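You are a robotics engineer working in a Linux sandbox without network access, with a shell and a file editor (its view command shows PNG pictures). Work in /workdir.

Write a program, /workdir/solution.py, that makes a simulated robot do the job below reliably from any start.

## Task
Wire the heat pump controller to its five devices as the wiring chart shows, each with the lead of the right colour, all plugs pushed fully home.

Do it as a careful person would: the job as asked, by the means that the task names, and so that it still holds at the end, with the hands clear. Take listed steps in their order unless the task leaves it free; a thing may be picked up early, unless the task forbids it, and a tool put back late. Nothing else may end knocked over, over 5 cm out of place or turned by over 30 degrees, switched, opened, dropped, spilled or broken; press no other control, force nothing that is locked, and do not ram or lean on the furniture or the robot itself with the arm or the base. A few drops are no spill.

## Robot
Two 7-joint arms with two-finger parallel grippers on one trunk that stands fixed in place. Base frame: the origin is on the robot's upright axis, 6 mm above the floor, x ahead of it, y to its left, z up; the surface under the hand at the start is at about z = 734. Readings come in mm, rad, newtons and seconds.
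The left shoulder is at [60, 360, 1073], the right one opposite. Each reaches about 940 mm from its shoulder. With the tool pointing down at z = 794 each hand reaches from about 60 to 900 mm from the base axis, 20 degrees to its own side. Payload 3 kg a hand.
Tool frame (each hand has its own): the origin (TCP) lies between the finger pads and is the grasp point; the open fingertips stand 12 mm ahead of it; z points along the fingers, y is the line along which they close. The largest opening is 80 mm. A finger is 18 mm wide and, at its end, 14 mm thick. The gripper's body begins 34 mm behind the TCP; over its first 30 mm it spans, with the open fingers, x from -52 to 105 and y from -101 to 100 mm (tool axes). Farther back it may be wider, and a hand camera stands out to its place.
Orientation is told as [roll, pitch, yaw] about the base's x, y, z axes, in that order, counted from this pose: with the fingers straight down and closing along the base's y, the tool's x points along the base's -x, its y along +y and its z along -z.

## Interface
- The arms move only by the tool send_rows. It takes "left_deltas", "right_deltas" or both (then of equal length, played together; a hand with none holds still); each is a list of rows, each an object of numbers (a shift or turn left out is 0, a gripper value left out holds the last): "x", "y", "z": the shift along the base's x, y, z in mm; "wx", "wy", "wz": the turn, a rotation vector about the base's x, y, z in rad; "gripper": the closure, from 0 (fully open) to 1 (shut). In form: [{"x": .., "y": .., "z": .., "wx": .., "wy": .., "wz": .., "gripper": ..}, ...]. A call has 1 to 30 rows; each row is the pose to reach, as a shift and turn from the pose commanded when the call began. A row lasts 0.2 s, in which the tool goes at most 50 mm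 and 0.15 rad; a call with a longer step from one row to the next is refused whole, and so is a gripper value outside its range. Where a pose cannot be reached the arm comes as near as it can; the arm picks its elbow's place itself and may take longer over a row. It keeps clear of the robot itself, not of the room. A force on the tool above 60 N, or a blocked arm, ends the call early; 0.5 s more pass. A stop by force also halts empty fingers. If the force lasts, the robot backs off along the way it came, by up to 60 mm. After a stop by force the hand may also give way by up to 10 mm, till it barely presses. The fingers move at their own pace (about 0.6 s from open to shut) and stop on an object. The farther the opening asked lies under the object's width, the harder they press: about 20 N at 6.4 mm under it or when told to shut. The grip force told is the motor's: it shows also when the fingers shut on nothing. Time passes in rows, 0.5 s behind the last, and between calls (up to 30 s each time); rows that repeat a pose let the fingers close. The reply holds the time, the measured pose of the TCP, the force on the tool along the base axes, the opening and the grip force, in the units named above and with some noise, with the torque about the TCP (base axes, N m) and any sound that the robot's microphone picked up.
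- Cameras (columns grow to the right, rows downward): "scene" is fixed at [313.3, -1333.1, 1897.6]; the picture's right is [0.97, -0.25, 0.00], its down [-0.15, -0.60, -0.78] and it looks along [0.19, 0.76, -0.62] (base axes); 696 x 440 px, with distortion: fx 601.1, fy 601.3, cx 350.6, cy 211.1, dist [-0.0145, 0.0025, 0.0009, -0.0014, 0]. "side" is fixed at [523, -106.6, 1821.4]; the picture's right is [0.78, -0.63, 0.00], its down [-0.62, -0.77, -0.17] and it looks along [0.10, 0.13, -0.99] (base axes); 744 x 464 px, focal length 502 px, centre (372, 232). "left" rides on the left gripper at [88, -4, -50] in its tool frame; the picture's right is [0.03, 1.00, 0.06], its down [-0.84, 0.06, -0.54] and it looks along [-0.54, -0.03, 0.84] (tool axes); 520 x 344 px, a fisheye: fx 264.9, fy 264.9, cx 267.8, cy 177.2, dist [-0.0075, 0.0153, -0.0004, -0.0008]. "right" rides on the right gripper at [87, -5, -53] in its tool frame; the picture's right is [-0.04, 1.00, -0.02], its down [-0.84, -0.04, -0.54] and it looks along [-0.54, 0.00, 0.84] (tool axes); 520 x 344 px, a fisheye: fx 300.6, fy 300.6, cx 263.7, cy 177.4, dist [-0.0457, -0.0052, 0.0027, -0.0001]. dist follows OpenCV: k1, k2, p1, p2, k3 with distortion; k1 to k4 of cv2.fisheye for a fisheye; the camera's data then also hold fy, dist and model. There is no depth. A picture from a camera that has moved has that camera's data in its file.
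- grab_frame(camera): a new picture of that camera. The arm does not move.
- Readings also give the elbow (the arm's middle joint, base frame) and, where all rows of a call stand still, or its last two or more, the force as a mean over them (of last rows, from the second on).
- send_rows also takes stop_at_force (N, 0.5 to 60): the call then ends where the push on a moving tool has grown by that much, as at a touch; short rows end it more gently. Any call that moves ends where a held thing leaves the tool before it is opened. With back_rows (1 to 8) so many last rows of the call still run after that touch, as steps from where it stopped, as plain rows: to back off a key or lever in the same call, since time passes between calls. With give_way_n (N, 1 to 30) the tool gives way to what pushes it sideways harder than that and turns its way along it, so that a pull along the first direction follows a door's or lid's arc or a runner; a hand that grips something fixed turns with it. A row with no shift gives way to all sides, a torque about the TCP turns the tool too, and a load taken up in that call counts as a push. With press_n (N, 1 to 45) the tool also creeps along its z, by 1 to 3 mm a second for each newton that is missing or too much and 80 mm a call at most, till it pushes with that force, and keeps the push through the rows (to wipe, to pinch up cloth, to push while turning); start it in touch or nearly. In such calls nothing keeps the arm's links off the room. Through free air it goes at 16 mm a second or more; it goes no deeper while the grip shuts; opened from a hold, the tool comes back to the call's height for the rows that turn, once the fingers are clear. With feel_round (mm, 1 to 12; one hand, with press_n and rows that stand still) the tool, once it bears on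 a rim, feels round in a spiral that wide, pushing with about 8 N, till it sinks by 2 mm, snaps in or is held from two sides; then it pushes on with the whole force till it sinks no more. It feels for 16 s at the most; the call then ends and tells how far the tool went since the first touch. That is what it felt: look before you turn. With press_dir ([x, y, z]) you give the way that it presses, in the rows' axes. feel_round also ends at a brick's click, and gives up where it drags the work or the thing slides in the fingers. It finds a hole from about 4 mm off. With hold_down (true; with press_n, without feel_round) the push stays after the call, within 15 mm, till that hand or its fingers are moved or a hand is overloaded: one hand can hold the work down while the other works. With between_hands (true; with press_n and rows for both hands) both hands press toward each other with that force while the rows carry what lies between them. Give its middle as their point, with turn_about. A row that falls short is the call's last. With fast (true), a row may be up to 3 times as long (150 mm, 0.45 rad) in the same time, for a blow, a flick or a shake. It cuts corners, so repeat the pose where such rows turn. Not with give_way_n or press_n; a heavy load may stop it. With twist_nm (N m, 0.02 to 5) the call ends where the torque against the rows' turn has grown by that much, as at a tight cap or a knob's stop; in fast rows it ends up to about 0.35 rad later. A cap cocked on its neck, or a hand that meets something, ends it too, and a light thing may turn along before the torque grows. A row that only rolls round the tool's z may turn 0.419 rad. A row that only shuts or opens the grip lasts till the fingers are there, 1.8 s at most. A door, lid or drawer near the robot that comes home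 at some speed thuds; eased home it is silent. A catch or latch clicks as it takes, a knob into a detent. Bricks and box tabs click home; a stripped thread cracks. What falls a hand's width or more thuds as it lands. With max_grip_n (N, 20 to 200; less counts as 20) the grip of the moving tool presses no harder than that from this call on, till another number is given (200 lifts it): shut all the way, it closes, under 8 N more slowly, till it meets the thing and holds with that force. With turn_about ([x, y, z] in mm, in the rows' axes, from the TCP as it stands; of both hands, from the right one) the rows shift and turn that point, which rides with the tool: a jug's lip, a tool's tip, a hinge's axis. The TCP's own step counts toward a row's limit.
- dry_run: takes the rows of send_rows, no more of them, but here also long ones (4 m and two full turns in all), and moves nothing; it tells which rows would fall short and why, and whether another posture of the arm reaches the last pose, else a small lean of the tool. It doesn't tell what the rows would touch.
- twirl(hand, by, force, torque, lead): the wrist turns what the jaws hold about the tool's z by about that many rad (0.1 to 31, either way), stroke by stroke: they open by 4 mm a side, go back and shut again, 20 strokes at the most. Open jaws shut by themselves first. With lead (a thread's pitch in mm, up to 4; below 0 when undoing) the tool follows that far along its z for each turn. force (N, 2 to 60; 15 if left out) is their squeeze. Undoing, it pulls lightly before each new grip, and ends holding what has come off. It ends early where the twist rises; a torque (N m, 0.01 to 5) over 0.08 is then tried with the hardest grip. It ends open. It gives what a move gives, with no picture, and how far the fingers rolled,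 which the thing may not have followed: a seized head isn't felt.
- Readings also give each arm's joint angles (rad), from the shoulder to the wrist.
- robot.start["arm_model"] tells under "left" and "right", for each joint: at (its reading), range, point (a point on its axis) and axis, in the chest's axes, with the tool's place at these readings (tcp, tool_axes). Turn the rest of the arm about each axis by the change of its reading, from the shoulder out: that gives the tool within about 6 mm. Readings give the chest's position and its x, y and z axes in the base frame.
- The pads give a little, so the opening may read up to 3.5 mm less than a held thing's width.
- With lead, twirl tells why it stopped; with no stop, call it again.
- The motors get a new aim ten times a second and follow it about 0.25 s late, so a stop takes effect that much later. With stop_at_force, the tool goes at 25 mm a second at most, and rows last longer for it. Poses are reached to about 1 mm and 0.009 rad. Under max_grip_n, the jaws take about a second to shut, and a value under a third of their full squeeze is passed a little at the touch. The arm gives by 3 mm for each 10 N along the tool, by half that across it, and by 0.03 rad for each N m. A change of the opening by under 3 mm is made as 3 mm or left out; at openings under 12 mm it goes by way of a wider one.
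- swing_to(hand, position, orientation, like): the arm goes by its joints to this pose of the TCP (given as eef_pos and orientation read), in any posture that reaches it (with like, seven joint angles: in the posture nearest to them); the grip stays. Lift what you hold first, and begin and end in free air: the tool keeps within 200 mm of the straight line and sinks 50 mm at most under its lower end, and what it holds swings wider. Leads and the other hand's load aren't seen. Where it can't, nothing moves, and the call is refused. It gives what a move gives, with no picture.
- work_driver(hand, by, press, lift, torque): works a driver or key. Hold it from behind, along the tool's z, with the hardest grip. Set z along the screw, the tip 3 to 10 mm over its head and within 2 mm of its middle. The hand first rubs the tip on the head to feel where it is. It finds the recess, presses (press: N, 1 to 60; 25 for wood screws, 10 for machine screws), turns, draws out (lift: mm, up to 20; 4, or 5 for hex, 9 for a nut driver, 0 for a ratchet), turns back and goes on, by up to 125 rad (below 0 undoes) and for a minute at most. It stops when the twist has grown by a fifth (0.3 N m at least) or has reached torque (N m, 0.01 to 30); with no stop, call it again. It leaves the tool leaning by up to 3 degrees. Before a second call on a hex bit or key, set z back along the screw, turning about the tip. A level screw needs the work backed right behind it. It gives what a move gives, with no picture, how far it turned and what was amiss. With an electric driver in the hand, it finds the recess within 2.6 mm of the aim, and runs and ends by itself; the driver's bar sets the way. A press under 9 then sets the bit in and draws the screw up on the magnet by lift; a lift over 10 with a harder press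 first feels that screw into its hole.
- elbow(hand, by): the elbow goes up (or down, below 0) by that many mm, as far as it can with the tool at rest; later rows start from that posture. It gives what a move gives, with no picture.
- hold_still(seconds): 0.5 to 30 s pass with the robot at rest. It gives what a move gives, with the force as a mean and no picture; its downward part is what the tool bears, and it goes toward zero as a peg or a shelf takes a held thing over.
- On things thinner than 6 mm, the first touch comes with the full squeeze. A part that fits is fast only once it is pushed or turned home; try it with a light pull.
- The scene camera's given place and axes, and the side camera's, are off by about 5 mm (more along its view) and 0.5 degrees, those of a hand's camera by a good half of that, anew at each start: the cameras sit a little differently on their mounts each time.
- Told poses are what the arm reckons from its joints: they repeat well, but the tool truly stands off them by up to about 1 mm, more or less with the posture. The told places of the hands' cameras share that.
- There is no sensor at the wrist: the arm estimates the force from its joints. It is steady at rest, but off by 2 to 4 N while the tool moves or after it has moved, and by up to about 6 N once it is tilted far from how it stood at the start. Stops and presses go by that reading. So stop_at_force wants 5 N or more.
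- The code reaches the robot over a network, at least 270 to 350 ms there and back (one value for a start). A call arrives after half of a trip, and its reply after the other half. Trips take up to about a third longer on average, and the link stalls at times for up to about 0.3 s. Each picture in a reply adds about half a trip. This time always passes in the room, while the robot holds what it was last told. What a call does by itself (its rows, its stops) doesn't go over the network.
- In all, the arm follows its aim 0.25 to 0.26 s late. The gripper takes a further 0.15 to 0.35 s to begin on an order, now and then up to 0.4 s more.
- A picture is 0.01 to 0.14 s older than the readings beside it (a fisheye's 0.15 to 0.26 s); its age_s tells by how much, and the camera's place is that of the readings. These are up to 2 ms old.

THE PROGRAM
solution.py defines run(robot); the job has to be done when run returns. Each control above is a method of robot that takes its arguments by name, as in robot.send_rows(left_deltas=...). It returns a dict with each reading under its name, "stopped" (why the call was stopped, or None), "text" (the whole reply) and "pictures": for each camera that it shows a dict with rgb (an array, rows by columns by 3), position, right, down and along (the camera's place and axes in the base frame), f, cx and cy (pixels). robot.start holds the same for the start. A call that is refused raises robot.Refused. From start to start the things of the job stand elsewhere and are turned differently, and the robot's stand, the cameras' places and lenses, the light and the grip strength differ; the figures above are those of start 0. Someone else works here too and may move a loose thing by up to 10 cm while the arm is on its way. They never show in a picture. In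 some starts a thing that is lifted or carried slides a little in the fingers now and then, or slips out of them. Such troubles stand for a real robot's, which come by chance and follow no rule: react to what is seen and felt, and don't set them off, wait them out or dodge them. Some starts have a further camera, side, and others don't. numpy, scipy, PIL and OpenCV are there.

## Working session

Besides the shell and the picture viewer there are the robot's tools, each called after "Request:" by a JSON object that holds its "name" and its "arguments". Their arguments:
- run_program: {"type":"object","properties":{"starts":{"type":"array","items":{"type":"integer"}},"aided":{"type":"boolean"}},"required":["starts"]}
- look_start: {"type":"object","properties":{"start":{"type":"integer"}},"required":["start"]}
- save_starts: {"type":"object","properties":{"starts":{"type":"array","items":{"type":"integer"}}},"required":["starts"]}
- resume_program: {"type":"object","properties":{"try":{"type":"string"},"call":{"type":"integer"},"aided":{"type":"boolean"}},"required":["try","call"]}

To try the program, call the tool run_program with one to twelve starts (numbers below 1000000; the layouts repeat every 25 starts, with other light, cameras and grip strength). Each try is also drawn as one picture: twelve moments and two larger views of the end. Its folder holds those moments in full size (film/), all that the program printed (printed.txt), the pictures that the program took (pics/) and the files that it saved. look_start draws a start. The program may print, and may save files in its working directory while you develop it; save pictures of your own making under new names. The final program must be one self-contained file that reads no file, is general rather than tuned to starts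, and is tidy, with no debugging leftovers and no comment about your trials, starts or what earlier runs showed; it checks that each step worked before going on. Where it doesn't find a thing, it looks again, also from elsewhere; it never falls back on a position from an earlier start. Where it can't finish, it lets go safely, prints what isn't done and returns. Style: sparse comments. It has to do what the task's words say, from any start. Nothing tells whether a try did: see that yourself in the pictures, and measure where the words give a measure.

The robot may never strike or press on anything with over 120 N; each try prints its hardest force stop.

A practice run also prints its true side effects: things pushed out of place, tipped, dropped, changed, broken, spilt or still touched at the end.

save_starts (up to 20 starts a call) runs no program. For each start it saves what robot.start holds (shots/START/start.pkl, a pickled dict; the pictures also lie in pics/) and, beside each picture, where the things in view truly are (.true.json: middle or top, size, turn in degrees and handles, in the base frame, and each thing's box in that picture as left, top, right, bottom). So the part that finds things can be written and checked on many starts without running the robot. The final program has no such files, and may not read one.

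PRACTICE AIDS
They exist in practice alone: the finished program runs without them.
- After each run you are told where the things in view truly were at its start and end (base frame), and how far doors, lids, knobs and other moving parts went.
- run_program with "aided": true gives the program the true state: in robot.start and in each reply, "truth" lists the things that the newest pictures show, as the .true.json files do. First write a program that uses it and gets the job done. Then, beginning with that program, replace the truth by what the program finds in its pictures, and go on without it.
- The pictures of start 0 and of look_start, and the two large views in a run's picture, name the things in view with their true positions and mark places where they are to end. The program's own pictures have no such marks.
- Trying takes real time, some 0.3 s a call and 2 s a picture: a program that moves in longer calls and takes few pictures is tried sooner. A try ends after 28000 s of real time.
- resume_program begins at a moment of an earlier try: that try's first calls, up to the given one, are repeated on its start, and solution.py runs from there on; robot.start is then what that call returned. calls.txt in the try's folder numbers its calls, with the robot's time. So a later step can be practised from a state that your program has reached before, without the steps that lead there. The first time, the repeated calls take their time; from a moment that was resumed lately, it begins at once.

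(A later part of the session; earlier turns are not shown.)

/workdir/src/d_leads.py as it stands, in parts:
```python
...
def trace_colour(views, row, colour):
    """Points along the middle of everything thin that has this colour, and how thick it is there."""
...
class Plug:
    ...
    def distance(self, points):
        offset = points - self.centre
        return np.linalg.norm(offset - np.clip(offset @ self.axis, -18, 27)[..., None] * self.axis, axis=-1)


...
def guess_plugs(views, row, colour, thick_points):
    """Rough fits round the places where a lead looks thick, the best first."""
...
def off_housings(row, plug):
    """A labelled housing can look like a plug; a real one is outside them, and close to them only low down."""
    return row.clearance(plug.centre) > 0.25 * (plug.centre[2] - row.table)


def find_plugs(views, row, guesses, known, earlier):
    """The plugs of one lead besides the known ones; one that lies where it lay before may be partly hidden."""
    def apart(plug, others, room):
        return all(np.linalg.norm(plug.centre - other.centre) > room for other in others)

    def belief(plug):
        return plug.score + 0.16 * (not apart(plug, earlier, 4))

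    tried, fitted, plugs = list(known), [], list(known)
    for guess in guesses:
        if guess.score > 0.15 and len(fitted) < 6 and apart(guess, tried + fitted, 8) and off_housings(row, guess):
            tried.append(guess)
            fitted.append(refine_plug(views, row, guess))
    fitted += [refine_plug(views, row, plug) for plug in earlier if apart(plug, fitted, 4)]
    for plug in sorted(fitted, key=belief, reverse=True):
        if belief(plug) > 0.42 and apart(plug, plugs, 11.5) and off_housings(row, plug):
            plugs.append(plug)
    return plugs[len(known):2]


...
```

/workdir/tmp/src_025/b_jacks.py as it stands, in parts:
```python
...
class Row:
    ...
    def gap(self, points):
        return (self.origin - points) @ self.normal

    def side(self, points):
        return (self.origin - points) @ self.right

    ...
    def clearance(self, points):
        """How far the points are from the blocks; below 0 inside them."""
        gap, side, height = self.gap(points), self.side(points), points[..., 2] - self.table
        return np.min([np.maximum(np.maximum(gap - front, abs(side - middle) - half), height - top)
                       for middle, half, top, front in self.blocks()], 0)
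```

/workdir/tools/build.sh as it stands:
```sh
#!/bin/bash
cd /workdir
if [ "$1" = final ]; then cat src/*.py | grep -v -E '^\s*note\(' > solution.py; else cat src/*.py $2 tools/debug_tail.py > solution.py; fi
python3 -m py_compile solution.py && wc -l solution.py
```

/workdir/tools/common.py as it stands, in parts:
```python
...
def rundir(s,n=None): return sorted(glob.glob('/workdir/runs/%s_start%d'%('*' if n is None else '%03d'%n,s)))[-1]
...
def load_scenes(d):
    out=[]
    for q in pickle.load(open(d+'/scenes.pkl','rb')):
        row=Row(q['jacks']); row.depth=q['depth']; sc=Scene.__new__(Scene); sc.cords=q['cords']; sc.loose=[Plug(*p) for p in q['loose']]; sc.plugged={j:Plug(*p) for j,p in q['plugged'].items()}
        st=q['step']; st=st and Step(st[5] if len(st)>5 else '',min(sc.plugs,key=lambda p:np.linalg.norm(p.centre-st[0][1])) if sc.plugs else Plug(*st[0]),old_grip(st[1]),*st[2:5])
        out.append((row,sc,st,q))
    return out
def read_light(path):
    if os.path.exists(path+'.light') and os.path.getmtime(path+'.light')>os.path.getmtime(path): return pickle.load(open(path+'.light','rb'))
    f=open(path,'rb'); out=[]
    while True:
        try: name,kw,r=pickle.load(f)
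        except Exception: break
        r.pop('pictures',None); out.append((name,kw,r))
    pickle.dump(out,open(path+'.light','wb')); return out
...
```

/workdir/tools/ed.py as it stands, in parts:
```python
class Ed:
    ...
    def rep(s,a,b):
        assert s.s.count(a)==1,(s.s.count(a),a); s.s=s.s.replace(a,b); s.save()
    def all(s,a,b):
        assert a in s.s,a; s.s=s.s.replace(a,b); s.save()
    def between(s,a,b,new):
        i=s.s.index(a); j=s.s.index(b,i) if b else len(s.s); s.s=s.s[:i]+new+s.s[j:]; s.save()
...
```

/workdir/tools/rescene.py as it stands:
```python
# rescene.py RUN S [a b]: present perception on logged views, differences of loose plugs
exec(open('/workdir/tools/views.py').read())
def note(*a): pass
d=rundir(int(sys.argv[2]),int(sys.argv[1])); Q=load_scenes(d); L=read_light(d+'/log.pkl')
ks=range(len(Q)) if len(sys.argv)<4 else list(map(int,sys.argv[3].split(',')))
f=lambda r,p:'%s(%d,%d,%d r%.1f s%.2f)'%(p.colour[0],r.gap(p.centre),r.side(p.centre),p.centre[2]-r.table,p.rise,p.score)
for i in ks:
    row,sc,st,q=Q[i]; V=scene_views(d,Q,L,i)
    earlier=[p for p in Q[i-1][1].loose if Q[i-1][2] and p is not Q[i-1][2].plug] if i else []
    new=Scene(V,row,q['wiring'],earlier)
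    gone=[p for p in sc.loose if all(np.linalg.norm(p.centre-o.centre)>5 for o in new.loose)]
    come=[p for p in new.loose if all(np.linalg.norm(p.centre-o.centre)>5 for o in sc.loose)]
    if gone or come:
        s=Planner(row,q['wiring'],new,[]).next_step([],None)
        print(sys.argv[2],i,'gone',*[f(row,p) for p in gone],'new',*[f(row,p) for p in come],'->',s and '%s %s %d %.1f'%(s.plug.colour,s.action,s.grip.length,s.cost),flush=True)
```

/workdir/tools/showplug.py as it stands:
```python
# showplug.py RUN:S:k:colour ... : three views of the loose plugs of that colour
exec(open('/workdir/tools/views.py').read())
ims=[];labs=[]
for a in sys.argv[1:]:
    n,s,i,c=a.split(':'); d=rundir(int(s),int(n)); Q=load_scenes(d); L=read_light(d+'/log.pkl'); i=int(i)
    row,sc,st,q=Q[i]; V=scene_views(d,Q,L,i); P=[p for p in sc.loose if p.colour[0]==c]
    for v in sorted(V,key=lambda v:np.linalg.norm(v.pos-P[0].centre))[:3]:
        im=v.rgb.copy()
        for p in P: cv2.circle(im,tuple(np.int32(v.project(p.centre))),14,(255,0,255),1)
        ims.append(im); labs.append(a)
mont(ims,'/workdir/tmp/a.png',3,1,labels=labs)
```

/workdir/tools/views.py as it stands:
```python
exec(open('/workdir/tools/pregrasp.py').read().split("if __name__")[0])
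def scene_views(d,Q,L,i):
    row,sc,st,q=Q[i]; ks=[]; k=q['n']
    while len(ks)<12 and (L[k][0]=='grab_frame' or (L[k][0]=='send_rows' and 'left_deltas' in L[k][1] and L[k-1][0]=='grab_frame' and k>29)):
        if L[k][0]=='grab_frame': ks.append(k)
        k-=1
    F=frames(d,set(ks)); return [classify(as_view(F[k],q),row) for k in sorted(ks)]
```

View /workdir/tmp/a.png

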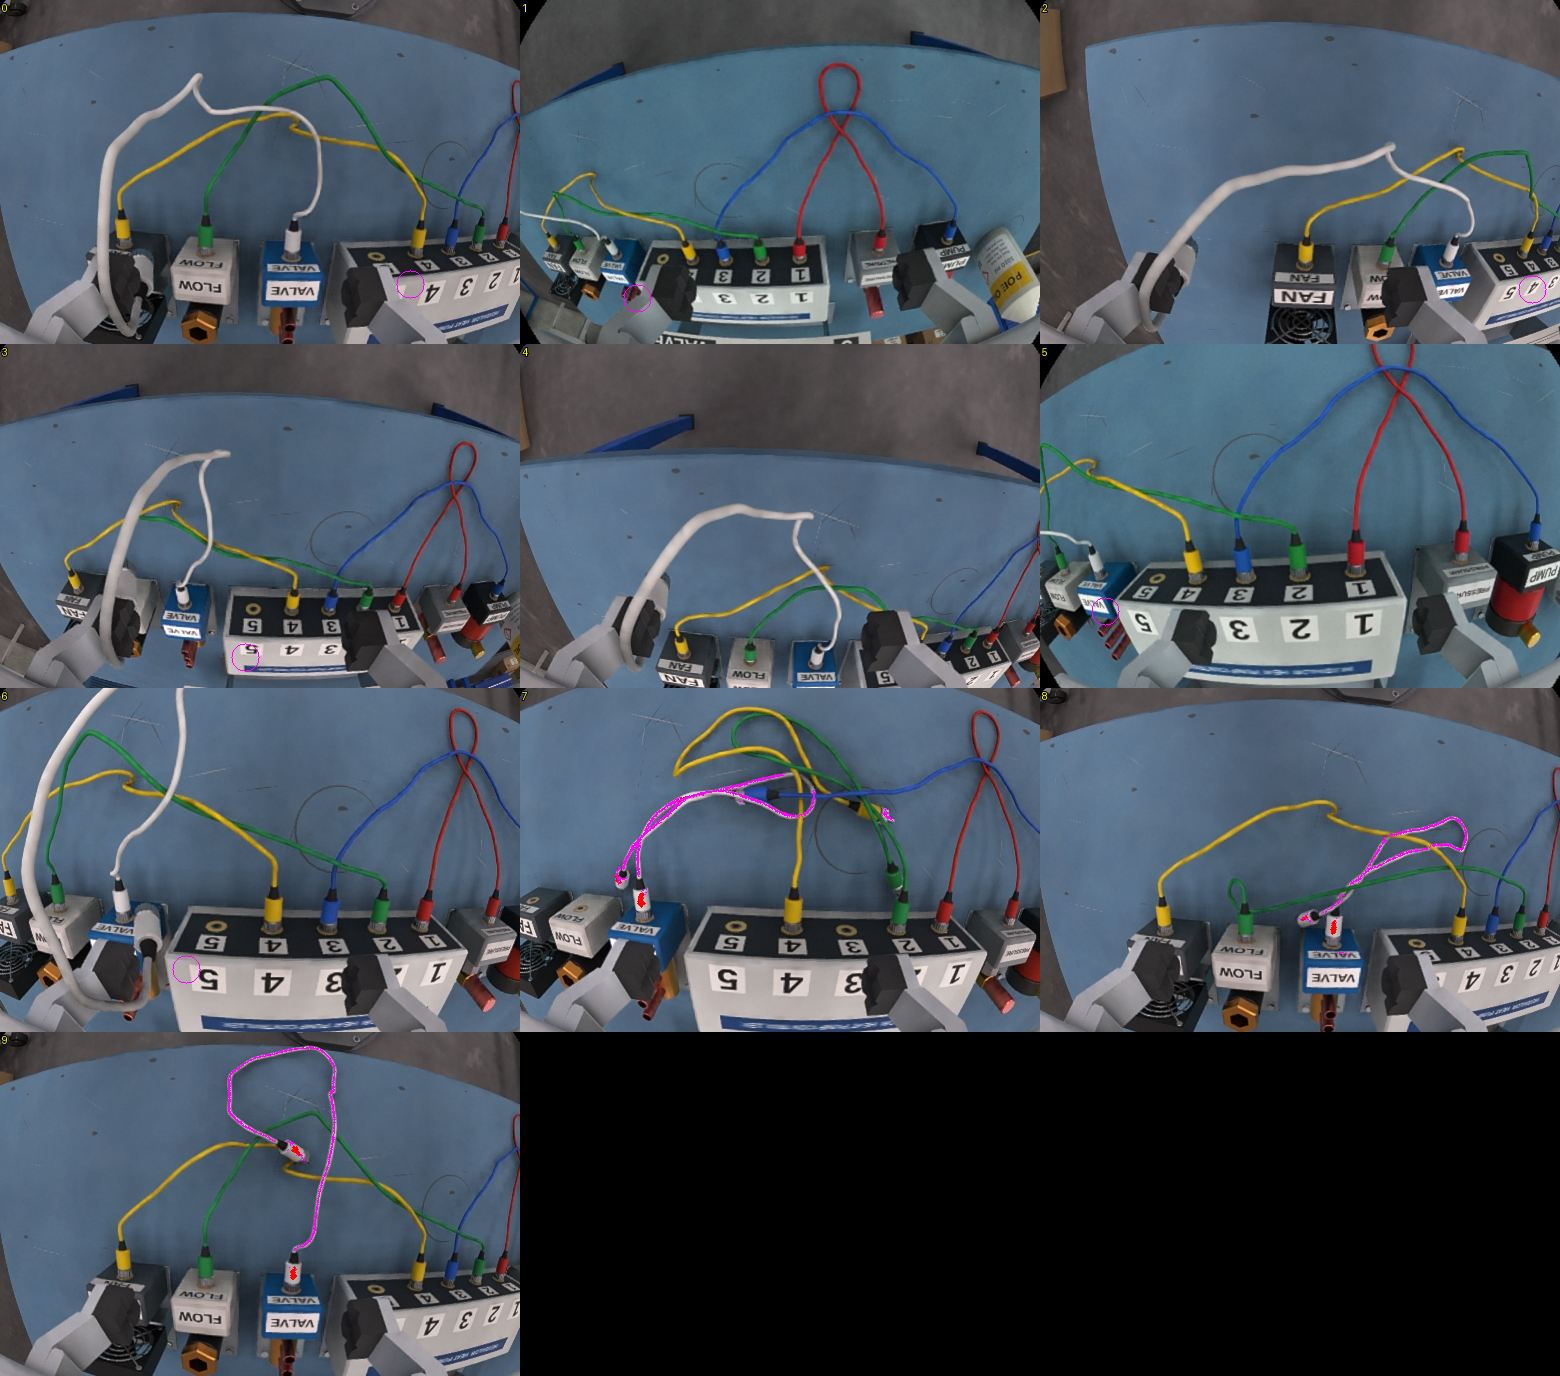

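```bash
cd /workdir && ls -d tmp/src_*; diff tmp/src_020/d_leads.py src/d_leads.py; cat > tmp/p6.py <<'E'
exec(open('/workdir/tools/views.py').read())
def note(*a): pass
f=lambda r,p:'%s(%d,%d,%d r%.1f s%.2f)'%(p.colour[0],r.gap(p.centre),r.side(p.centre),p.centre[2]-r.table,p.rise,p.score)
_rp=refine_plug
def refine_plug(V,row,p):
    o=_rp(V,row,p); print('   ',f(row,p),'->',f(row,o)); return o
for s,i in ((135,10),(125,8),(135,26),(135,27),(125,14)):
    d=rundir(s,25); Q=load_scenes(d); L=read_light(d+'/log.pkl')
    row,sc,st,q=Q[i]; V=scene_views(d,Q,L,i)
    for W in ([V[:6],V] if len(V)>6 else [V]):
        pts,rad=trace_colour(W,row,'white'); print(s,i,len(W),(rad>4.2).sum())
        find_plugs(W,row,guess_plugs(W,row,'white',pts[rad>4.2]),[p for p in sc.plugged.values() if p.colour=='white'],[])
E
python3 tmp/p6.py
```

```text
tmp/src_010
tmp/src_012
tmp/src_013
tmp/src_014
tmp/src_015
tmp/src_016
tmp/src_018
tmp/src_020
tmp/src_025
tmp/src_v4a
34c34,35
<     r, g, b = np.log((cv2.GaussianBlur(np.float32(view.rgb), (0, 0), 0.6) + 8) / np.float32(table + 8)).transpose(2, 0, 1)
---
>     smooth = cv2.GaussianBlur(np.float32(view.rgb), (0, 0), 0.6)
>     r, g, b = np.log((smooth + 8) / np.float32(table + 8)).transpose(2, 0, 1)
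55,56c56,57
<     cloud = [np.zeros((0, 4))]
<     for view in views:
---
>     cloud = [np.zeros((0, 5))]
>     for source, view in enumerate(views):
73c74
<         cloud.append(np.c_[points[best], radii][kept])
---
>         cloud.append(np.c_[points[best], radii, np.full(len(rays), source)][kept])
76c77
<     cloud = cloud[supported(cloud[:, :3], row)]
---
>     cloud = cloud[credible(cloud[:, :3], cloud[:, 4].astype(int), row)]
80,81c81,82
< def supported(points, row):
<     """Which points belong to a long strand that rests on the table or hangs from a jack."""
---
> def credible(points, sources, row):
>     """Which points belong to a long strand that rests on the table, hangs from a jack or shows in three views."""
85,87c86,90
<     real = [k for k in range(count)
<             if borne[strands == k].any() and np.linalg.norm(np.ptp(points[strands == k], axis=0)) > 40]
<     return borne | (cKDTree(points[np.isin(strands, real)]).query(points)[0] < 30)
---
>     real = np.zeros(len(points), bool)
>     for strand in strands == np.arange(count)[:, None]:
>         witnesses = (np.bincount(sources[strand & (row.gap(points) > 15)]) >= 20).sum()
>         real[strand] = (borne[strand].any() or witnesses >= 3) and np.linalg.norm(np.ptp(points[strand], axis=0)) > 40
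>     return borne | (cKDTree(points[real]).query(points)[0] < 30)
209a213,217
> def off_housings(row, plug):
>     """A labelled housing can look like a plug; a real one is outside them, and close to them only low down."""
>     return row.clearance(plug.centre) > 0.25 * (plug.centre[2] - row.table)
> 
> 
220c228
<         if guess.score > 0.15 and len(fitted) < 6 and apart(guess, tried + fitted, 8):
---
>         if guess.score > 0.15 and len(fitted) < 6 and apart(guess, tried + fitted, 8) and off_housings(row, guess):
225c233
<         if belief(plug) > 0.42 and apart(plug, plugs, 11.5):
---
>         if belief(plug) > 0.42 and apart(plug, plugs, 11.5) and off_housings(row, plug):
249a258,266
> 
> 
> def runs_over_edge(view, row, colour, side):
>     """Whether a cord leaves the table's front edge, near a place along the row, and does not come back."""
>     rim = grid(row.point(row.depth, side, 2), row.right, row.normal, np.arange(-240, 240), [-7, 3, 7, 11])
>     hits = view.sample(rim, view.layers[COLOURS.index(colour)]) > 0.25
>     beyond, *before = (ndimage.label(ndimage.binary_closing(line, iterations=2))[1] for line in hits)
>     note('  edge', int(beyond > 0 and np.median(before) == 1), beyond, before)
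>     return beyond > 0 and np.median(before) == 1
135 10 6 61
    w(29,-225,22 r-0.5 s0.42) -> w(28,-226,17 r-0.5 s0.66)
    w(24,-182,47 r0.0 s0.32) -> w(20,-189,44 r0.0 s0.92)
    w(14,-184,47 r0.5 s0.32) -> w(20,-189,44 r0.0 s0.92)
    w(29,-235,22 r0.0 s0.29) -> w(27,-227,16 r-0.5 s0.63)
    w(13,-195,46 r-0.5 s0.25) -> w(14,-194,43 r-0.1 s0.32)
    w(21,-232,13 r0.0 s0.23) -> w(28,-226,17 r-0.5 s0.66)
135 10 12 97
    w(29,-228,19 r-0.5 s0.44) -> w(28,-226,17 r-0.5 s0.60)
    w(24,-182,47 r0.0 s0.35) -> w(20,-189,45 r0.0 s0.91)
    w(16,-196,49 r0.5 s0.31) -> w(20,-190,45 r0.0 s0.90)
    w(14,-183,47 r0.5 s0.27) -> w(20,-189,45 r0.0 s0.91)
    w(25,-236,21 r0.0 s0.18) -> w(26,-227,16 r-0.5 s0.54)
    w(101,-153,25 r0.0 s0.15) -> w(105,-144,24 r0.0 s0.23)
125 8 6 26
    w(13,-90,45 r0.0 s0.43) -> w(13,-99,40 r0.2 s0.52)
    w(52,-130,13 r0.0 s0.38) -> w(48,-131,7 r0.1 s0.66)
125 8 12 184
    w(46,-131,6 r0.0 s0.45) -> w(49,-132,6 r0.0 s0.65)
    w(12,-90,41 r0.0 s0.37) -> w(11,-92,42 r0.0 s0.47)
135 26 6 46
    w(13,-194,46 r0.0 s0.28) -> w(17,-193,41 r0.1 s0.43)
    w(13,-184,46 r-0.5 s0.28) -> w(15,-184,45 r-0.4 s0.33)
    w(21,-218,23 r-0.5 s0.27) -> w(25,-222,29 r0.0 s0.35)
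    w(13,-216,27 r0.0 s0.26) -> w(15,-220,29 r0.2 s0.33)
    w(20,-210,28 r-1.0 s0.17) -> w(18,-211,23 r-0.8 s0.41)
135 27 6 46
    w(13,-194,46 r0.0 s0.28) -> w(17,-193,41 r0.1 s0.43)
    w(13,-184,46 r-0.5 s0.28) -> w(15,-184,45 r-0.4 s0.33)
    w(21,-218,23 r-0.5 s0.27) -> w(25,-222,29 r0.0 s0.35)
    w(13,-216,27 r0.0 s0.26) -> w(15,-220,29 r0.2 s0.33)
    w(20,-210,28 r-1.0 s0.17) -> w(18,-211,23 r-0.8 s0.41)
135 27 12 103
    w(28,-189,46 r-0.5 s0.37) -> w(21,-188,45 r0.0 s0.74)
    w(14,-194,46 r0.0 s0.28) -> w(18,-194,43 r-0.1 s0.40)
    w(16,-214,23 r-0.5 s0.27) -> w(21,-214,23 r-0.7 s0.38)
    w(14,-184,46 r-0.5 s0.27) -> w(16,-185,45 r-0.5 s0.33)
    w(21,-220,29 r-0.5 s0.20) -> w(22,-221,25 r-0.1 s0.34)
125 14 6 26
    w(21,-101,47 r0.0 s0.40) -> w(20,-96,46 r0.0 s0.68)
    w(12,-89,43 r-0.5 s0.36) -> w(12,-90,43 r-0.3 s0.47)
    w(12,-103,41 r-0.5 s0.29) -> w(13,-101,46 r-0.1 s0.43)
```

```bash
cd /workdir && cat > tmp/e1.py <<'E'
exec(open('/workdir/tools/ed.py').read())
e=Ed('d_leads')
e.between('def off_housings(row, plug):','def find_plugs(views','')
e.rep('''    tried, fitted, plugs = list(known), [], list(known)
    for guess in guesses:
        if guess.score > 0.15 and len(fitted) < 6 and apart(guess, tried + fitted, 8) and off_housings(row, guess):''','''    def possible(plug):
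        """A labelled housing can look like a plug; a real one lies low and in a place of its own."""
        limit = min(4 * row.clearance(plug.centre), 70)
        return plug.centre[2] - row.table < limit and all(other.distance(plug.centre) > 11.5 for other in known)

    tried, fitted, plugs = [], [], []
    for guess in guesses:
        if guess.score > 0.15 and len(fitted) < 6 and apart(guess, tried + fitted, 8) and possible(guess):''')
e.rep(''' and off_housings(row, plug):
            plugs.append(plug)
    return plugs[len(known):2]''',''' and possible(plug):
            plugs.append(plug)
    return plugs[:2 - len(known)]''')
E
python3 tmp/e1.py; sed -n '/^def find_plugs/,/^def follow_cord/p' src/d_leads.py; export OMP_NUM_THREADS=1 OPENBLAS_NUM_THREADS=1; (for s in 124 125 126 127 128 129; do python3 tools/rescene.py 25 $s; done & for s in 130 131 132 133 134; do python3 tools/rescene.py 25 $s; done; python3 tools/rescene.py 25 135 10,26,27,40,59; wait) | sort -n -k1 -k2
```

```text
def find_plugs(views, row, guesses, known, earlier):
    """The plugs of one lead besides the known ones; one that lies where it lay before may be partly hidden."""
    def apart(plug, others, room):
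        return all(np.linalg.norm(plug.centre - other.centre) > room for other in others)

    def belief(plug):
        return plug.score + 0.16 * (not apart(plug, earlier, 4))

    def possible(plug):
        """A labelled housing can look like a plug; a real one lies low and in a place of its own."""
        limit = min(4 * row.clearance(plug.centre), 70)
        return plug.centre[2] - row.table < limit and all(other.distance(plug.centre) > 11.5 for other in known)

    tried, fitted, plugs = [], [], []
    for guess in guesses:
        if guess.score > 0.15 and len(fitted) < 6 and apart(guess, tried + fitted, 8) and possible(guess):
            tried.append(guess)
            fitted.append(refine_plug(views, row, guess))
    fitted += [refine_plug(views, row, plug) for plug in earlier if apart(plug, fitted, 4)]
    for plug in sorted(fitted, key=belief, reverse=True):
        if belief(plug) > 0.42 and apart(plug, plugs, 11.5) and possible(plug):
            plugs.append(plug)
    return plugs[:2 - len(known)]


def follow_cord(plug, cord):
125 7 gone b(-7,-168,31 r-0.3 s0.53) new -> blue plug_in 0 1.2
125 8 gone w(-10,-71,90 r0.6 s0.79) new w(49,-132,6 r0.0 s0.65) -> blue lay_down 146 4.7
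125 9 gone w(-13,-73,85 r0.5 s0.79) new w(74,-102,7 r0.0 s0.75) -> white lay_down 50 2.2
125 10 gone w(-12,-64,87 r0.4 s0.77) new w(74,-102,7 r0.0 s0.77) -> white lay_down 50 2.0
125 11 gone w(-12,-62,87 r0.5 s0.77) new w(74,-102,7 r0.0 s0.76) -> white lay_down 50 2.0
125 12 gone w(-10,-64,88 r0.5 s0.77) new w(74,-102,6 r0.0 s0.77) -> white lay_down 50 4.8
125 13 gone w(-12,-62,87 r0.5 s0.78) new w(63,-109,18 r-0.6 s0.45) -> white lay_down 98 5.5
125 14 gone w(-11,-64,87 r0.5 s0.76) new -> None
135 10 gone w(-11,-76,92 r0.6 s0.73) new w(28,-226,17 r-0.5 s0.60) -> white lay_down 74 6.4
135 26 gone w(-12,-75,90 r0.5 s0.81) new -> None
135 27 gone w(-12,-74,90 r0.4 s0.75) new -> white haul_in 272 8.4
135 40 gone w(-10,-83,95 r0.9 s0.75) new -> None
135 59 gone w(-11,-74,90 r0.5 s0.77) new w(133,-196,17 r-0.5 s0.82) -> white lay_down 74 2.6
```

```bash
cd /workdir && cp -r src tmp/src_026
tools/build.sh debug
```

```text
1688 solution.py
```

Request:
{"name": "run_program", "arguments": {"starts": [136,137,138,139,140,141,142,143,144,145,146,147]}}

```text
start 136: the program ran to its end; ended at 1213 s after 498 calls; force stops 0; side effects: none; picture: runs/026_start136/film.png
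truly, at the start (base frame, mm): green lead middle [714.0, 331.0, 736.0]; green plug middle [606.0, 254.0, 739.0], turned 113.0 degrees; green plug middle [618.0, 240.0, 740.0], turned 128.0 degrees; red lead middle [775.0, 207.0, 763.0]; red plug middle [662.0, 138.0, 739.0], turned 136.0 degrees; red plug middle [704.0, 112.0, 739.0], turned 134.0 degrees; yellow lead middle [545.0, 90.0, 732.0]; yellow plug middle [590.0, -44.0, 739.0], turned -153.0 degrees; yellow plug middle [640.0, -2.0, 739.0], turned -151.0 degrees; blue lead middle [785.0, -242.0, 776.0]; blue plug middle [738.0, -162.0, 739.0], turned 11.0 degrees; blue plug middle [760.0, -99.0, 739.0], turned 12.0 degrees; white lead middle [671.0, -293.0, 736.0]; white plug middle [655.0, -172.0, 740.0], turned 8.0 degrees; white plug middle [638.0, -158.0, 739.0], turned -6.0 degrees
truly, at the end (base frame, mm): green lead middle [693.0, -91.0, 768.0]; green plug middle [773.0, 70.0, 776.0], turned -87.0 degrees; green plug middle [784.0, -252.0, 776.0], turned -90.0 degrees; red lead middle [655.0, 169.0, 751.0]; red plug middle [768.0, 226.0, 776.0], turned -87.0 degrees; red plug middle [772.0, 120.0, 776.0], turned -88.0 degrees; yellow lead middle [682.0, -175.0, 757.0]; yellow plug middle [777.0, -27.0, 776.0], turned -88.0 degrees; yellow plug middle [788.0, -343.0, 776.0], turned -89.0 degrees; blue lead middle [702.0, 140.0, 780.0]; blue plug middle [775.0, 21.0, 777.0], turned 93.0 degrees; blue plug middle [764.0, 337.0, 776.0], turned 92.0 degrees; white lead middle [690.0, -76.0, 764.0]; white plug middle [781.0, -168.0, 776.0], turned -87.0 degrees; white plug middle [778.0, -76.0, 776.0], turned -89.0 degrees

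start 137: the program ran to its end; ended at 1273 s after 529 calls; force stops 0; side effects: none; picture: runs/026_start137/film.png
truly, at the start (base frame, mm): green lead middle [612.0, 460.0, 738.0]; green plug middle [571.0, 328.0, 742.0], turned -166.0 degrees; green plug middle [665.0, 325.0, 742.0], turned -176.0 degrees; red lead middle [752.0, 260.0, 738.0]; red plug middle [691.0, 135.0, 742.0], turned 164.0 degrees; red plug middle [754.0, 124.0, 742.0], turned 161.0 degrees; yellow lead middle [625.0, 166.0, 738.0]; yellow plug middle [580.0, 37.0, 742.0], turned 170.0 degrees; yellow plug middle [623.0, 30.0, 742.0], turned 170.0 degrees; blue lead middle [724.0, -94.0, 738.0]; blue plug middle [644.0, 16.0, 742.0], turned 29.0 degrees; blue plug middle [734.0, 52.0, 742.0], turned 20.0 degrees; white lead middle [526.0, -165.0, 736.0]; white plug middle [559.0, -26.0, 743.0], turned -25.0 degrees; white plug middle [648.0, -90.0, 742.0], turned -48.0 degrees; poe oil bottle middle [886.0, -439.0, 845.0], turned -125.0 degrees
truly, at the end (base frame, mm): green lead middle [697.0, -14.0, 781.0]; green plug middle [767.0, 106.0, 779.0], turned -93.0 degrees; green plug middle [751.0, -217.0, 779.0], turned -92.0 degrees; red lead middle [646.0, 232.0, 753.0]; red plug middle [769.0, 154.0, 779.0], turned -93.0 degrees; red plug middle [774.0, 263.0, 779.0], turned -93.0 degrees; yellow lead middle [652.0, -146.0, 758.0]; yellow plug middle [747.0, -307.0, 779.0], turned -93.0 degrees; yellow plug middle [762.0, 10.0, 779.0], turned -92.0 degrees; blue lead middle [700.0, 188.0, 791.0]; blue plug middle [764.0, 58.0, 779.0], turned -93.0 degrees; blue plug middle [779.0, 371.0, 779.0], turned -89.0 degrees; white lead middle [628.0, -80.0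, 755.0]; white plug middle [760.0, -38.0, 779.0], turned -93.0 degrees; white plug middle [755.0, -132.0, 779.0], turned -90.0 degrees

start 138: the program ran to its end; ended at 1134 s after 473 calls; force stops 0; side effects: none; picture: runs/026_start138/film.png
truly, at the start (base frame, mm): green lead middle [598.0, 414.0, 739.0]; green plug middle [584.0, 268.0, 745.0], turned -158.0 degrees; green plug middle [697.0, 310.0, 745.0], turned -171.0 degrees; red lead middle [739.0, 218.0, 741.0]; red plug middle [686.0, 92.0, 745.0], turned 166.0 degrees; red plug middle [728.0, 82.0, 745.0], turned 166.0 degrees; yellow lead middle [650.0, 61.0, 741.0]; yellow plug middle [593.0, -39.0, 745.0], turned 154.0 degrees; yellow plug middle [627.0, -88.0, 745.0], turned 147.0 degrees; blue lead middle [722.0, -219.0, 741.0]; blue plug middle [696.0, -80.0, 745.0], turned 31.0 degrees; blue plug middle [758.0, -102.0, 745.0], turned -29.0 degrees; white lead middle [642.0, -251.0, 741.0]; white plug middle [562.0, -126.0, 745.0], turned 32.0 degrees; white plug middle [649.0, -124.0, 745.0], turned 32.0 degrees; spray can middle [867.0, -471.0, 838.0], turned -146.0 degrees
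truly, at the end (base frame, mm): green lead middle [675.0, -80.0, 763.0]; green plug middle [778.0, 76.0, 782.0], turned -94.0 degrees; green plug middle [751.0, -247.0, 783.0], turned -95.0 degrees; red lead middle [663.0, 187.0, 757.0]; red plug middle [791.0, 231.0, 783.0], turned -95.0 degrees; red plug middle [782.0, 125.0, 783.0], turned -95.0 degrees; yellow lead middle [672.0, -170.0, 762.0]; yellow plug middle [770.0, -23.0, 783.0], turned -94.0 degrees; yellow plug middle [744.0, -337.0, 784.0], turned -95.0 degrees; blue lead middle [704.0, 192.0, 772.0]; blue plug middle [774.0, 27.0, 783.0], turned -95.0 degrees; blue plug middle [799.0, 340.0, 783.0], turned -94.0 degrees; white lead middle [639.0, -111.0, 754.0]; white plug middle [758.0, -163.0, 782.0], turned -95.0 degrees; white plug middle [766.0, -72.0, 783.0], turned -94.0 degrees; spray can middle [867.0, -471.0, 838.0], turned -146.0 degrees

start 139: the program ran to its end; ended at 1133 s after 474 calls; force stops 0; side effects: none; picture: runs/026_start139/film.png
truly, at the start (base frame, mm): green lead middle [721.0, 338.0, 736.0]; green plug middle [683.0, 205.0, 741.0], turned 179.0 degrees; green plug middle [727.0, 205.0, 741.0], turned 179.0 degrees; red lead middle [653.0, 256.0, 740.0]; red plug middle [721.0, 157.0, 742.0], turned -127.0 degrees; red plug middle [713.0, 139.0, 741.0], turned -154.0 degrees; yellow lead middle [591.0, 146.0, 736.0]; yellow plug middle [570.0, 19.0, 741.0], turned 173.0 degrees; yellow plug middle [613.0, 6.0, 741.0], turned 172.0 degrees; blue lead middle [730.0, -166.0, 737.0]; blue plug middle [730.0, -57.0, 741.0], turned 42.0 degrees; blue plug middle [695.0, -26.0, 741.0], turned 10.0 degrees; white lead middle [586.0, -301.0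, 736.0]; white plug middle [570.0, -152.0, 741.0], turned -8.0 degrees; white plug middle [655.0, -191.0, 741.0], turned -20.0 degrees; poe oil bottle middle [960.0, -300.0, 844.0], turned -134.0 degrees
truly, at the end (base frame, mm): green lead middle [711.0, -57.0, 774.0]; green plug middle [764.0, -239.0, 777.0], turned 86.0 degrees; green plug middle [783.0, 84.0, 777.0], turned -93.0 degrees; red lead middle [716.0, 102.0, 776.0]; red plug middle [786.0, 131.0, 777.0], turned -93.0 degrees; red plug middle [792.0, 239.0, 777.0], turned -92.0 degrees; yellow lead middle [665.0, -167.0, 756.0]; yellow plug middle [758.0, -329.0, 777.0], turned -94.0 degrees; yellow plug middle [777.0, -13.0, 777.0], turned -93.0 degrees; blue lead middle [736.0, 193.0, 771.0]; blue plug middle [780.0, 36.0, 777.0], turned -94.0 degrees; blue plug middle [799.0, 349.0, 777.0], turned -92.0 degrees; white lead middle [656.0, -135.0, 752.0]; white plug middle [769.0, -154.0, 777.0], turned -93.0 degrees; white plug middle [774.0, -61.0, 777.0], turned -94.0 degrees

start 140: the program ran to its end; ended at 1306 s after 554 calls; force stops 0; side effects: none; picture: runs/026_start140/film.png
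truly, at the start (base frame, mm): green lead middle [596.0, 344.0, 744.0]; green plug middle [584.0, 255.0, 746.0], turned 125.0 degrees; green plug middle [609.0, 207.0, 748.0], turned -177.0 degrees; red lead middle [663.0, 134.0, 742.0]; red plug middle [669.0, 8.0, 746.0], turned -145.0 degrees; red plug middle [727.0, 7.0, 746.0], turned -154.0 degrees; yellow lead middle [541.0, 9.0, 733.0]; yellow plug middle [563.0, -133.0, 746.0], turned -162.0 degrees; yellow plug middle [625.0, -90.0, 746.0], turned -152.0 degrees; blue lead middle [718.0, -234.0, 742.0]; blue plug middle [682.0, -90.0, 746.0], turned 7.0 degrees; blue plug middle [741.0, -114.0, 746.0], turned 13.0 degrees; white lead middle [601.0, -377.0, 742.0]; white plug middle [573.0, -238.0, 746.0], turned -12.0 degrees; white plug middle [648.0, -251.0, 746.0], turned 5.0 degrees
truly, at the end (base frame, mm): green lead middle [686.0, -125.0, 766.0]; green plug middle [779.0, 30.0, 781.0], turned -90.0 degrees; green plug middle [768.0, -290.0, 782.0], turned -92.0 degrees; red lead middle [669.0, 166.0, 772.0]; red plug middle [782.0, 78.0, 781.0], turned -93.0 degrees; red plug middle [786.0, 189.0, 781.0], turned 88.0 degrees; yellow lead middle [669.0, -218.0, 763.0]; yellow plug middle [765.0, -380.0, 781.0], turned -92.0 degrees; yellow plug middle [777.0, -62.0, 782.0], turned -92.0 degrees; blue lead middle [693.0, 146.0, 772.0]; blue plug middle [779.0, -15.0, 782.0], turned -93.0 degrees; blue plug middle [790.0, 299.0, 781.0], turned -92.0 degrees; white lead middle [652.0, -147.0, 756.0]; white plug middle [771.0, -205.0, 782.0], turned -93.0 degrees; white plug middle [775.0, -109.0, 782.0], turned -92.0 degrees

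start 141: the program ran to its end; ended at 1293 s after 537 calls; force stops 0; side effects: none; picture: runs/026_start141/film.png
truly, at the start (base frame, mm): green lead middle [617.0, 318.0, 751.0]; green plug middle [584.0, 216.0, 755.0], turned -133.0 degrees; green plug middle [679.0, 176.0, 755.0], turned -148.0 degrees; red lead middle [746.0, 129.0, 751.0]; red plug middle [690.0, 9.0, 755.0], turned 159.0 degrees; red plug middle [731.0, -7.0, 755.0], turned 159.0 degrees; yellow lead middle [637.0, 37.0, 752.0]; yellow plug middle [558.0, -12.0, 755.0], turned 77.0 degrees; yellow plug middle [587.0, -76.0, 755.0], turned 103.0 degrees; blue lead middle [729.0, -175.0, 752.0]; blue plug middle [706.0, -36.0, 755.0], turned 31.0 degrees; blue plug middle [688.0, -70.0, 756.0], turned 39.0 degrees; white lead middle [545.0, -424.0, 751.0]; white plug middle [557.0, -318.0, 756.0], turned -28.0 degrees; white plug middle [562.0, -281.0, 755.0], turned -30.0 degrees; poe oil bottle middle [878.0, -511.0, 858.0], turned 92.0 degrees
truly, at the end (base frame, mm): green lead middle [651.0, -133.0, 793.0]; green plug middle [736.0, -304.0, 791.0], turned -97.0 degrees; green plug middle [770.0, 15.0, 791.0], turned -96.0 degrees; red lead middle [662.0, 137.0, 764.0]; red plug middle [787.0, 173.0, 791.0], turned -96.0 degrees; red plug middle [775.0, 62.0, 790.0], turned -96.0 degrees; yellow lead middle [658.0, -239.0, 787.0]; yellow plug middle [726.0, -394.0, 791.0], turned -96.0 degrees; yellow plug middle [760.0, -78.0, 791.0], turned -96.0 degrees; blue lead middle [681.0, 136.0, 768.0]; blue plug middle [799.0, 282.0, 791.0], turned -96.0 degrees; blue plug middle [765.0, -31.0, 791.0], turned -96.0 degrees; white lead middle [642.0,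 -156.0, 773.0]; white plug middle [745.0, -220.0, 790.0], turned -96.0 degrees; white plug middle [755.0, -125.0, 790.0], turned -96.0 degrees

start 142: the program ran to its end; ended at 968 s after 412 calls; force stops 0; side effects: none; picture: runs/026_start142/film.png
truly, at the start (base frame, mm): green lead middle [583.0, 340.0, 745.0]; green plug middle [550.0, 191.0, 749.0], turned 172.0 degrees; green plug middle [655.0, 232.0, 749.0], turned -172.0 degrees; red lead middle [583.0, 71.0, 745.0]; red plug middle [667.0, -44.0, 749.0], turned -114.0 degrees; red plug middle [678.0, -4.0, 749.0], turned -127.0 degrees; yellow lead middle [530.0, 26.0, 735.0]; yellow plug middle [575.0, -84.0, 750.0], turned -114.0 degrees; yellow plug middle [631.0, -76.0, 749.0], turned -144.0 degrees; blue lead middle [683.0, -209.0, 745.0]; blue plug middle [686.0, -84.0, 749.0], turned -22.0 degrees; blue plug middle [771.0, -92.0, 749.0], turned -40.0 degrees; white lead middle [607.0, -290.0, 746.0]; white plug middle [583.0, -174.0, 749.0], turned 11.0 degrees; white plug middle [565.0, -154.0, 749.0], turned 4.0 degrees; can capacitor middle [902.0, 406.0, 794.0], turned -49.0 degrees
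truly, at the end (base frame, mm): green lead middle [690.0, -102.0, 766.0]; green plug middle [770.0, 54.0, 784.0], turned -86.0 degrees; green plug middle [794.0, -266.0, 784.0], turned -86.0 degrees; red lead middle [654.0, 101.0, 765.0]; red plug middle [767.0, 99.0, 784.0], turned -84.0 degrees; red plug middle [759.0, 212.0, 784.0], turned -85.0 degrees; yellow lead middle [687.0, -202.0, 768.0]; yellow plug middle [801.0, -356.0, 784.0], turned -86.0 degrees; yellow plug middle [777.0, -38.0, 784.0], turned -86.0 degrees; blue lead middle [685.0, 167.0, 773.0]; blue plug middle [774.0, 8.0, 784.0], turned -87.0 degrees; blue plug middle [750.0, 321.0, 784.0], turned -84.0 degrees; white lead middle [662.0, -132.0, 766.0]; white plug middle [781.0, -84.0, 784.0], turned 93.0 degrees; white plug middle [788.0, -182.0, 784.0], turned -86.0 degrees

start 143: the program ran to its end; ended at 1112 s after 458 calls; force stops 0; side effects: none; picture: runs/026_start143/film.png
truly, at the start (base frame, mm): green lead middle [703.0, 394.0, 739.0]; green plug middle [589.0, 289.0, 743.0], turned 135.0 degrees; green plug middle [698.0, 271.0, 743.0], turned 135.0 degrees; red lead middle [753.0, 220.0, 739.0]; red plug middle [675.0, 113.0, 743.0], turned 148.0 degrees; red plug middle [712.0, 89.0, 743.0], turned 148.0 degrees; yellow lead middle [635.0, 147.0, 739.0]; yellow plug middle [602.0, 35.0, 743.0], turned 145.0 degrees; yellow plug middle [664.0, 6.0, 743.0], turned -176.0 degrees; blue lead middle [722.0, -194.0, 739.0]; blue plug middle [695.0, -76.0, 743.0], turned -37.0 degrees; blue plug middle [743.0, -55.0, 743.0], turned 10.0 degrees; white lead middle [643.0, -206.0, 739.0]; white plug middle [577.0, -108.0, 743.0], turned -15.0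 degrees; white plug middle [669.0, -53.0, 743.0], turned -9.0 degrees
truly, at the end (base frame, mm): green lead middle [705.0, -64.0, 769.0]; green plug middle [785.0, 97.0, 777.0], turned -92.0 degrees; green plug middle [767.0, -224.0, 778.0], turned -93.0 degrees; red lead middle [673.0, 209.0, 757.0]; red plug middle [788.0, 144.0, 778.0], turned -94.0 degrees; red plug middle [794.0, 255.0, 778.0], turned -92.0 degrees; yellow lead middle [683.0, -162.0, 764.0]; yellow plug middle [780.0, 4.0, 778.0], turned -93.0 degrees; yellow plug middle [762.0, -313.0, 778.0], turned -93.0 degrees; blue lead middle [700.0, 215.0, 775.0]; blue plug middle [783.0, 51.0, 778.0], turned -94.0 degrees; blue plug middle [801.0, 365.0, 778.0], turned -93.0 degrees; white lead middle [652.0, -86.0, 749.0]; white plug middle [771.0, -138.0, 778.0], turned -95.0 degrees; white plug middle [777.0, -42.0, 778.0], turned -93.0 degrees

start 144: the program ran to its end; ended at 1316 s after 530 calls; force stops 0; side effects: none; picture: runs/026_start144/film.png
truly, at the start (base frame, mm): green lead middle [658.0, 238.0, 743.0]; green plug middle [647.0, 94.0, 747.0], turned 151.0 degrees; green plug middle [628.0, 129.0, 747.0], turned 153.0 degrees; red lead middle [724.0, 101.0, 742.0]; red plug middle [736.0, -41.0, 747.0], turned -152.0 degrees; red plug middle [779.0, -15.0, 747.0], turned 179.0 degrees; yellow lead middle [573.0, 22.0, 742.0]; yellow plug middle [599.0, -112.0, 747.0], turned -160.0 degrees; yellow plug middle [640.0, -97.0, 747.0], turned -160.0 degrees; blue lead middle [735.0, -278.0, 742.0]; blue plug middle [656.0, -163.0, 747.0], turned 39.0 degrees; blue plug middle [711.0, -153.0, 747.0], turned 49.0 degrees; white lead middle [558.0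, -308.0, 742.0]; white plug middle [588.0, -169.0, 747.0], turned -26.0 degrees; white plug middle [677.0, -227.0, 747.0], turned -53.0 degrees
truly, at the end (base frame, mm): green lead middle [697.0, -180.0, 770.0]; green plug middle [760.0, -339.0, 784.0], turned -94.0 degrees; green plug middle [778.0, -16.0, 784.0], turned -92.0 degrees; red lead middle [662.0, 95.0, 757.0]; red plug middle [788.0, 140.0, 784.0], turned -93.0 degrees; red plug middle [781.0, 34.0, 783.0], turned -95.0 degrees; yellow lead middle [659.0, -265.0, 761.0]; yellow plug middle [754.0, -429.0, 784.0], turned -94.0 degrees; yellow plug middle [773.0, -114.0, 783.0], turned -93.0 degrees; blue lead middle [685.0, 85.0, 761.0]; blue plug middle [776.0, -65.0, 784.0], turned -93.0 degrees; blue plug middle [794.0, 250.0, 784.0], turned 87.0 degrees; white lead middle [696.0, -138.0, 764.0]; white plug middle [765.0, -254.0, 784.0], turned -95.0 degrees; white plug middle [770.0, -164.0, 784.0], turned -93.0 degrees

start 145: the program ran to its end; ended at 1176 s after 478 calls; force stops 0; side effects: none; picture: runs/026_start145/film.png
truly, at the start (base frame, mm): green lead middle [577.0, 324.0, 750.0]; green plug middle [628.0, 197.0, 755.0], turned -150.0 degrees; green plug middle [666.0, 220.0, 755.0], turned -151.0 degrees; red lead middle [654.0, 270.0, 751.0]; red plug middle [704.0, 143.0, 755.0], turned -147.0 degrees; red plug middle [743.0, 165.0, 755.0], turned -147.0 degrees; yellow lead middle [577.0, -18.0, 751.0]; yellow plug middle [578.0, -150.0, 755.0], turned -167.0 degrees; yellow plug middle [637.0, -148.0, 755.0], turned -163.0 degrees; blue lead middle [742.0, -165.0, 751.0]; blue plug middle [703.0, -34.0, 755.0], turned 7.0 degrees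; blue plug middle [746.0, -28.0, 755.0], turned 7.0 degrees; white lead middle [673.0, -359.0, 751.0]; white plug middle [567.0, -257.0, 755.0], turned 34.0 degrees; white plug middle [649.0, -228.0, 755.0], turned 34.0 degrees
truly, at the end (base frame, mm): green lead middle [702.0, -117.0, 784.0]; green plug middle [778.0, -270.0, 792.0], turned 92.0 degrees; green plug middle [780.0, 54.0, 793.0], turned -89.0 degrees; red lead middle [652.0, 159.0, 763.0]; red plug middle [780.0, 104.0, 792.0], turned -90.0 degrees; red plug middle [781.0, 210.0, 792.0], turned -90.0 degrees; yellow lead middle [693.0, -199.0, 770.0]; yellow plug middle [780.0, -45.0, 793.0], turned -90.0 degrees; yellow plug middle [778.0, -360.0, 793.0], turned -90.0 degrees; blue lead middle [678.0, 164.0, 769.0]; blue plug middle [782.0, 320.0, 792.0], turned -90.0 degrees; blue plug middle [780.0, 5.0, 793.0], turned -91.0 degrees; white lead middle [656.0, -151.0, 765.0]; white plug middle [779.0, -185.0, 793.0], turned -90.0 degrees; white plug middle [779.0, -94.0, 793.0], turned -90.0 degrees

start 146: the program ran to its end; ended at 1453 s after 618 calls; force stops 0; side effects: none; picture: runs/026_start146/film.png
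truly, at the start (base frame, mm): green lead middle [567.0, 411.0, 743.0]; green plug middle [545.0, 270.0, 748.0], turned 176.0 degrees; green plug middle [605.0, 289.0, 748.0], turned 172.0 degrees; red lead middle [733.0, 277.0, 743.0]; red plug middle [676.0, 172.0, 748.0], turned -176.0 degrees; red plug middle [736.0, 126.0, 748.0], turned -178.0 degrees; yellow lead middle [571.0, 156.0, 744.0]; yellow plug middle [622.0, 44.0, 748.0], turned 174.0 degrees; yellow plug middle [576.0, 20.0, 748.0], turned -152.0 degrees; blue lead middle [691.0, -137.0, 743.0]; blue plug middle [709.0, -3.0, 748.0], turned -17.0 degrees; blue plug middle [751.0, -16.0, 748.0], turned -17.0 degrees; white lead middle [707.0, -231.0, 744.0]; white plug middle [701.0, -95.0, 748.0], turned 0.0 degrees; white plug middle [759.0, -111.0, 748.0], turned -42.0 degrees
truly, at the end (base frame, mm): green lead middle [696.0, -19.0, 769.0]; green plug middle [773.0, 145.0, 783.0], turned -89.0 degrees; green plug middle [774.0, -177.0, 783.0], turned -90.0 degrees; red lead middle [652.0, 253.0, 756.0]; red plug middle [773.0, 303.0, 783.0], turned -90.0 degrees; red plug middle [773.0, 192.0, 783.0], turned -90.0 degrees; yellow lead middle [702.0, -103.0, 775.0]; yellow plug middle [773.0, 51.0, 782.0], turned -88.0 degrees; yellow plug middle [774.0, -267.0, 782.0], turned -89.0 degrees; blue lead middle [688.0, 254.0, 769.0]; blue plug middle [773.0, 99.0, 783.0], turned -91.0 degrees; blue plug middle [772.0, 413.0, 784.0], turned -87.0 degrees; white lead middle [652.0, -35.0, 762.0]; white plug middle [773.0, 5.0, 782.0], turned 91.0 degrees; white plug middle [774.0, -92.0, 783.0], turned 90.0 degrees; spray can middle [820.0, 595.0, 841.0], turned 109.0 degrees

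start 147: the program ran to its end; ended at 1410 s after 573 calls; force stops 0; side effects: none; picture: runs/026_start147/film.png
truly, at the start (base frame, mm): green lead middle [717.0, 367.0, 739.0]; green plug middle [608.0, 277.0, 742.0], turned 128.0 degrees; green plug middle [605.0, 329.0, 743.0], turned 93.0 degrees; red lead middle [701.0, 182.0, 740.0]; red plug middle [695.0, 116.0, 742.0], turned 142.0 degrees; red plug middle [716.0, 34.0, 743.0], turned 170.0 degrees; yellow lead middle [507.0, 56.0, 722.0]; yellow plug middle [563.0, -89.0, 743.0], turned -151.0 degrees; yellow plug middle [612.0, 4.0, 742.0], turned -130.0 degrees; blue lead middle [680.0, -200.0, 738.0]; blue plug middle [720.0, -55.0, 742.0], turned -7.0 degrees; blue plug middle [753.0, -111.0, 742.0], turned -10.0 degrees; white lead middle [598.0, -307.0, 738.0]; white plug middle [513.0, -205.0, 742.0], turned 21.0 degrees; white plug middle [598.0, -161.0, 742.0], turned -1.0 degrees
truly, at the end (base frame, mm): green lead middle [677.0, -67.0, 773.0]; green plug middle [733.0, -241.0, 778.0], turned 134.0 degrees; green plug middle [757.0, 81.0, 778.0], turned -94.0 degrees; red lead middle [647.0, 208.0, 752.0]; red plug middle [768.0, 238.0, 778.0], turned -94.0 degrees; red plug middle [760.0, 128.0, 778.0], turned -94.0 degrees; yellow lead middle [640.0, -150.0, 769.0]; yellow plug middle [727.0, -330.0, 778.0], turned -94.0 degrees; yellow plug middle [750.0, -14.0, 778.0], turned -94.0 degrees; blue lead middle [675.0, 198.0, 765.0]; blue plug middle [776.0, 348.0, 778.0], turned 86.0 degrees; blue plug middle [753.0, 34.0, 778.0], turned 85.0 degrees; white lead middle [635.0, -141.0, 762.0]; white plug middle [738.0, -157.0, 777.0], turned -92.0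 degrees; white plug middle [746.0, -61.0, 778.0], turned -95.0 degrees; leak-finder spray middle [848.0, -479.0, 829.0], turned -66.0 degrees
```

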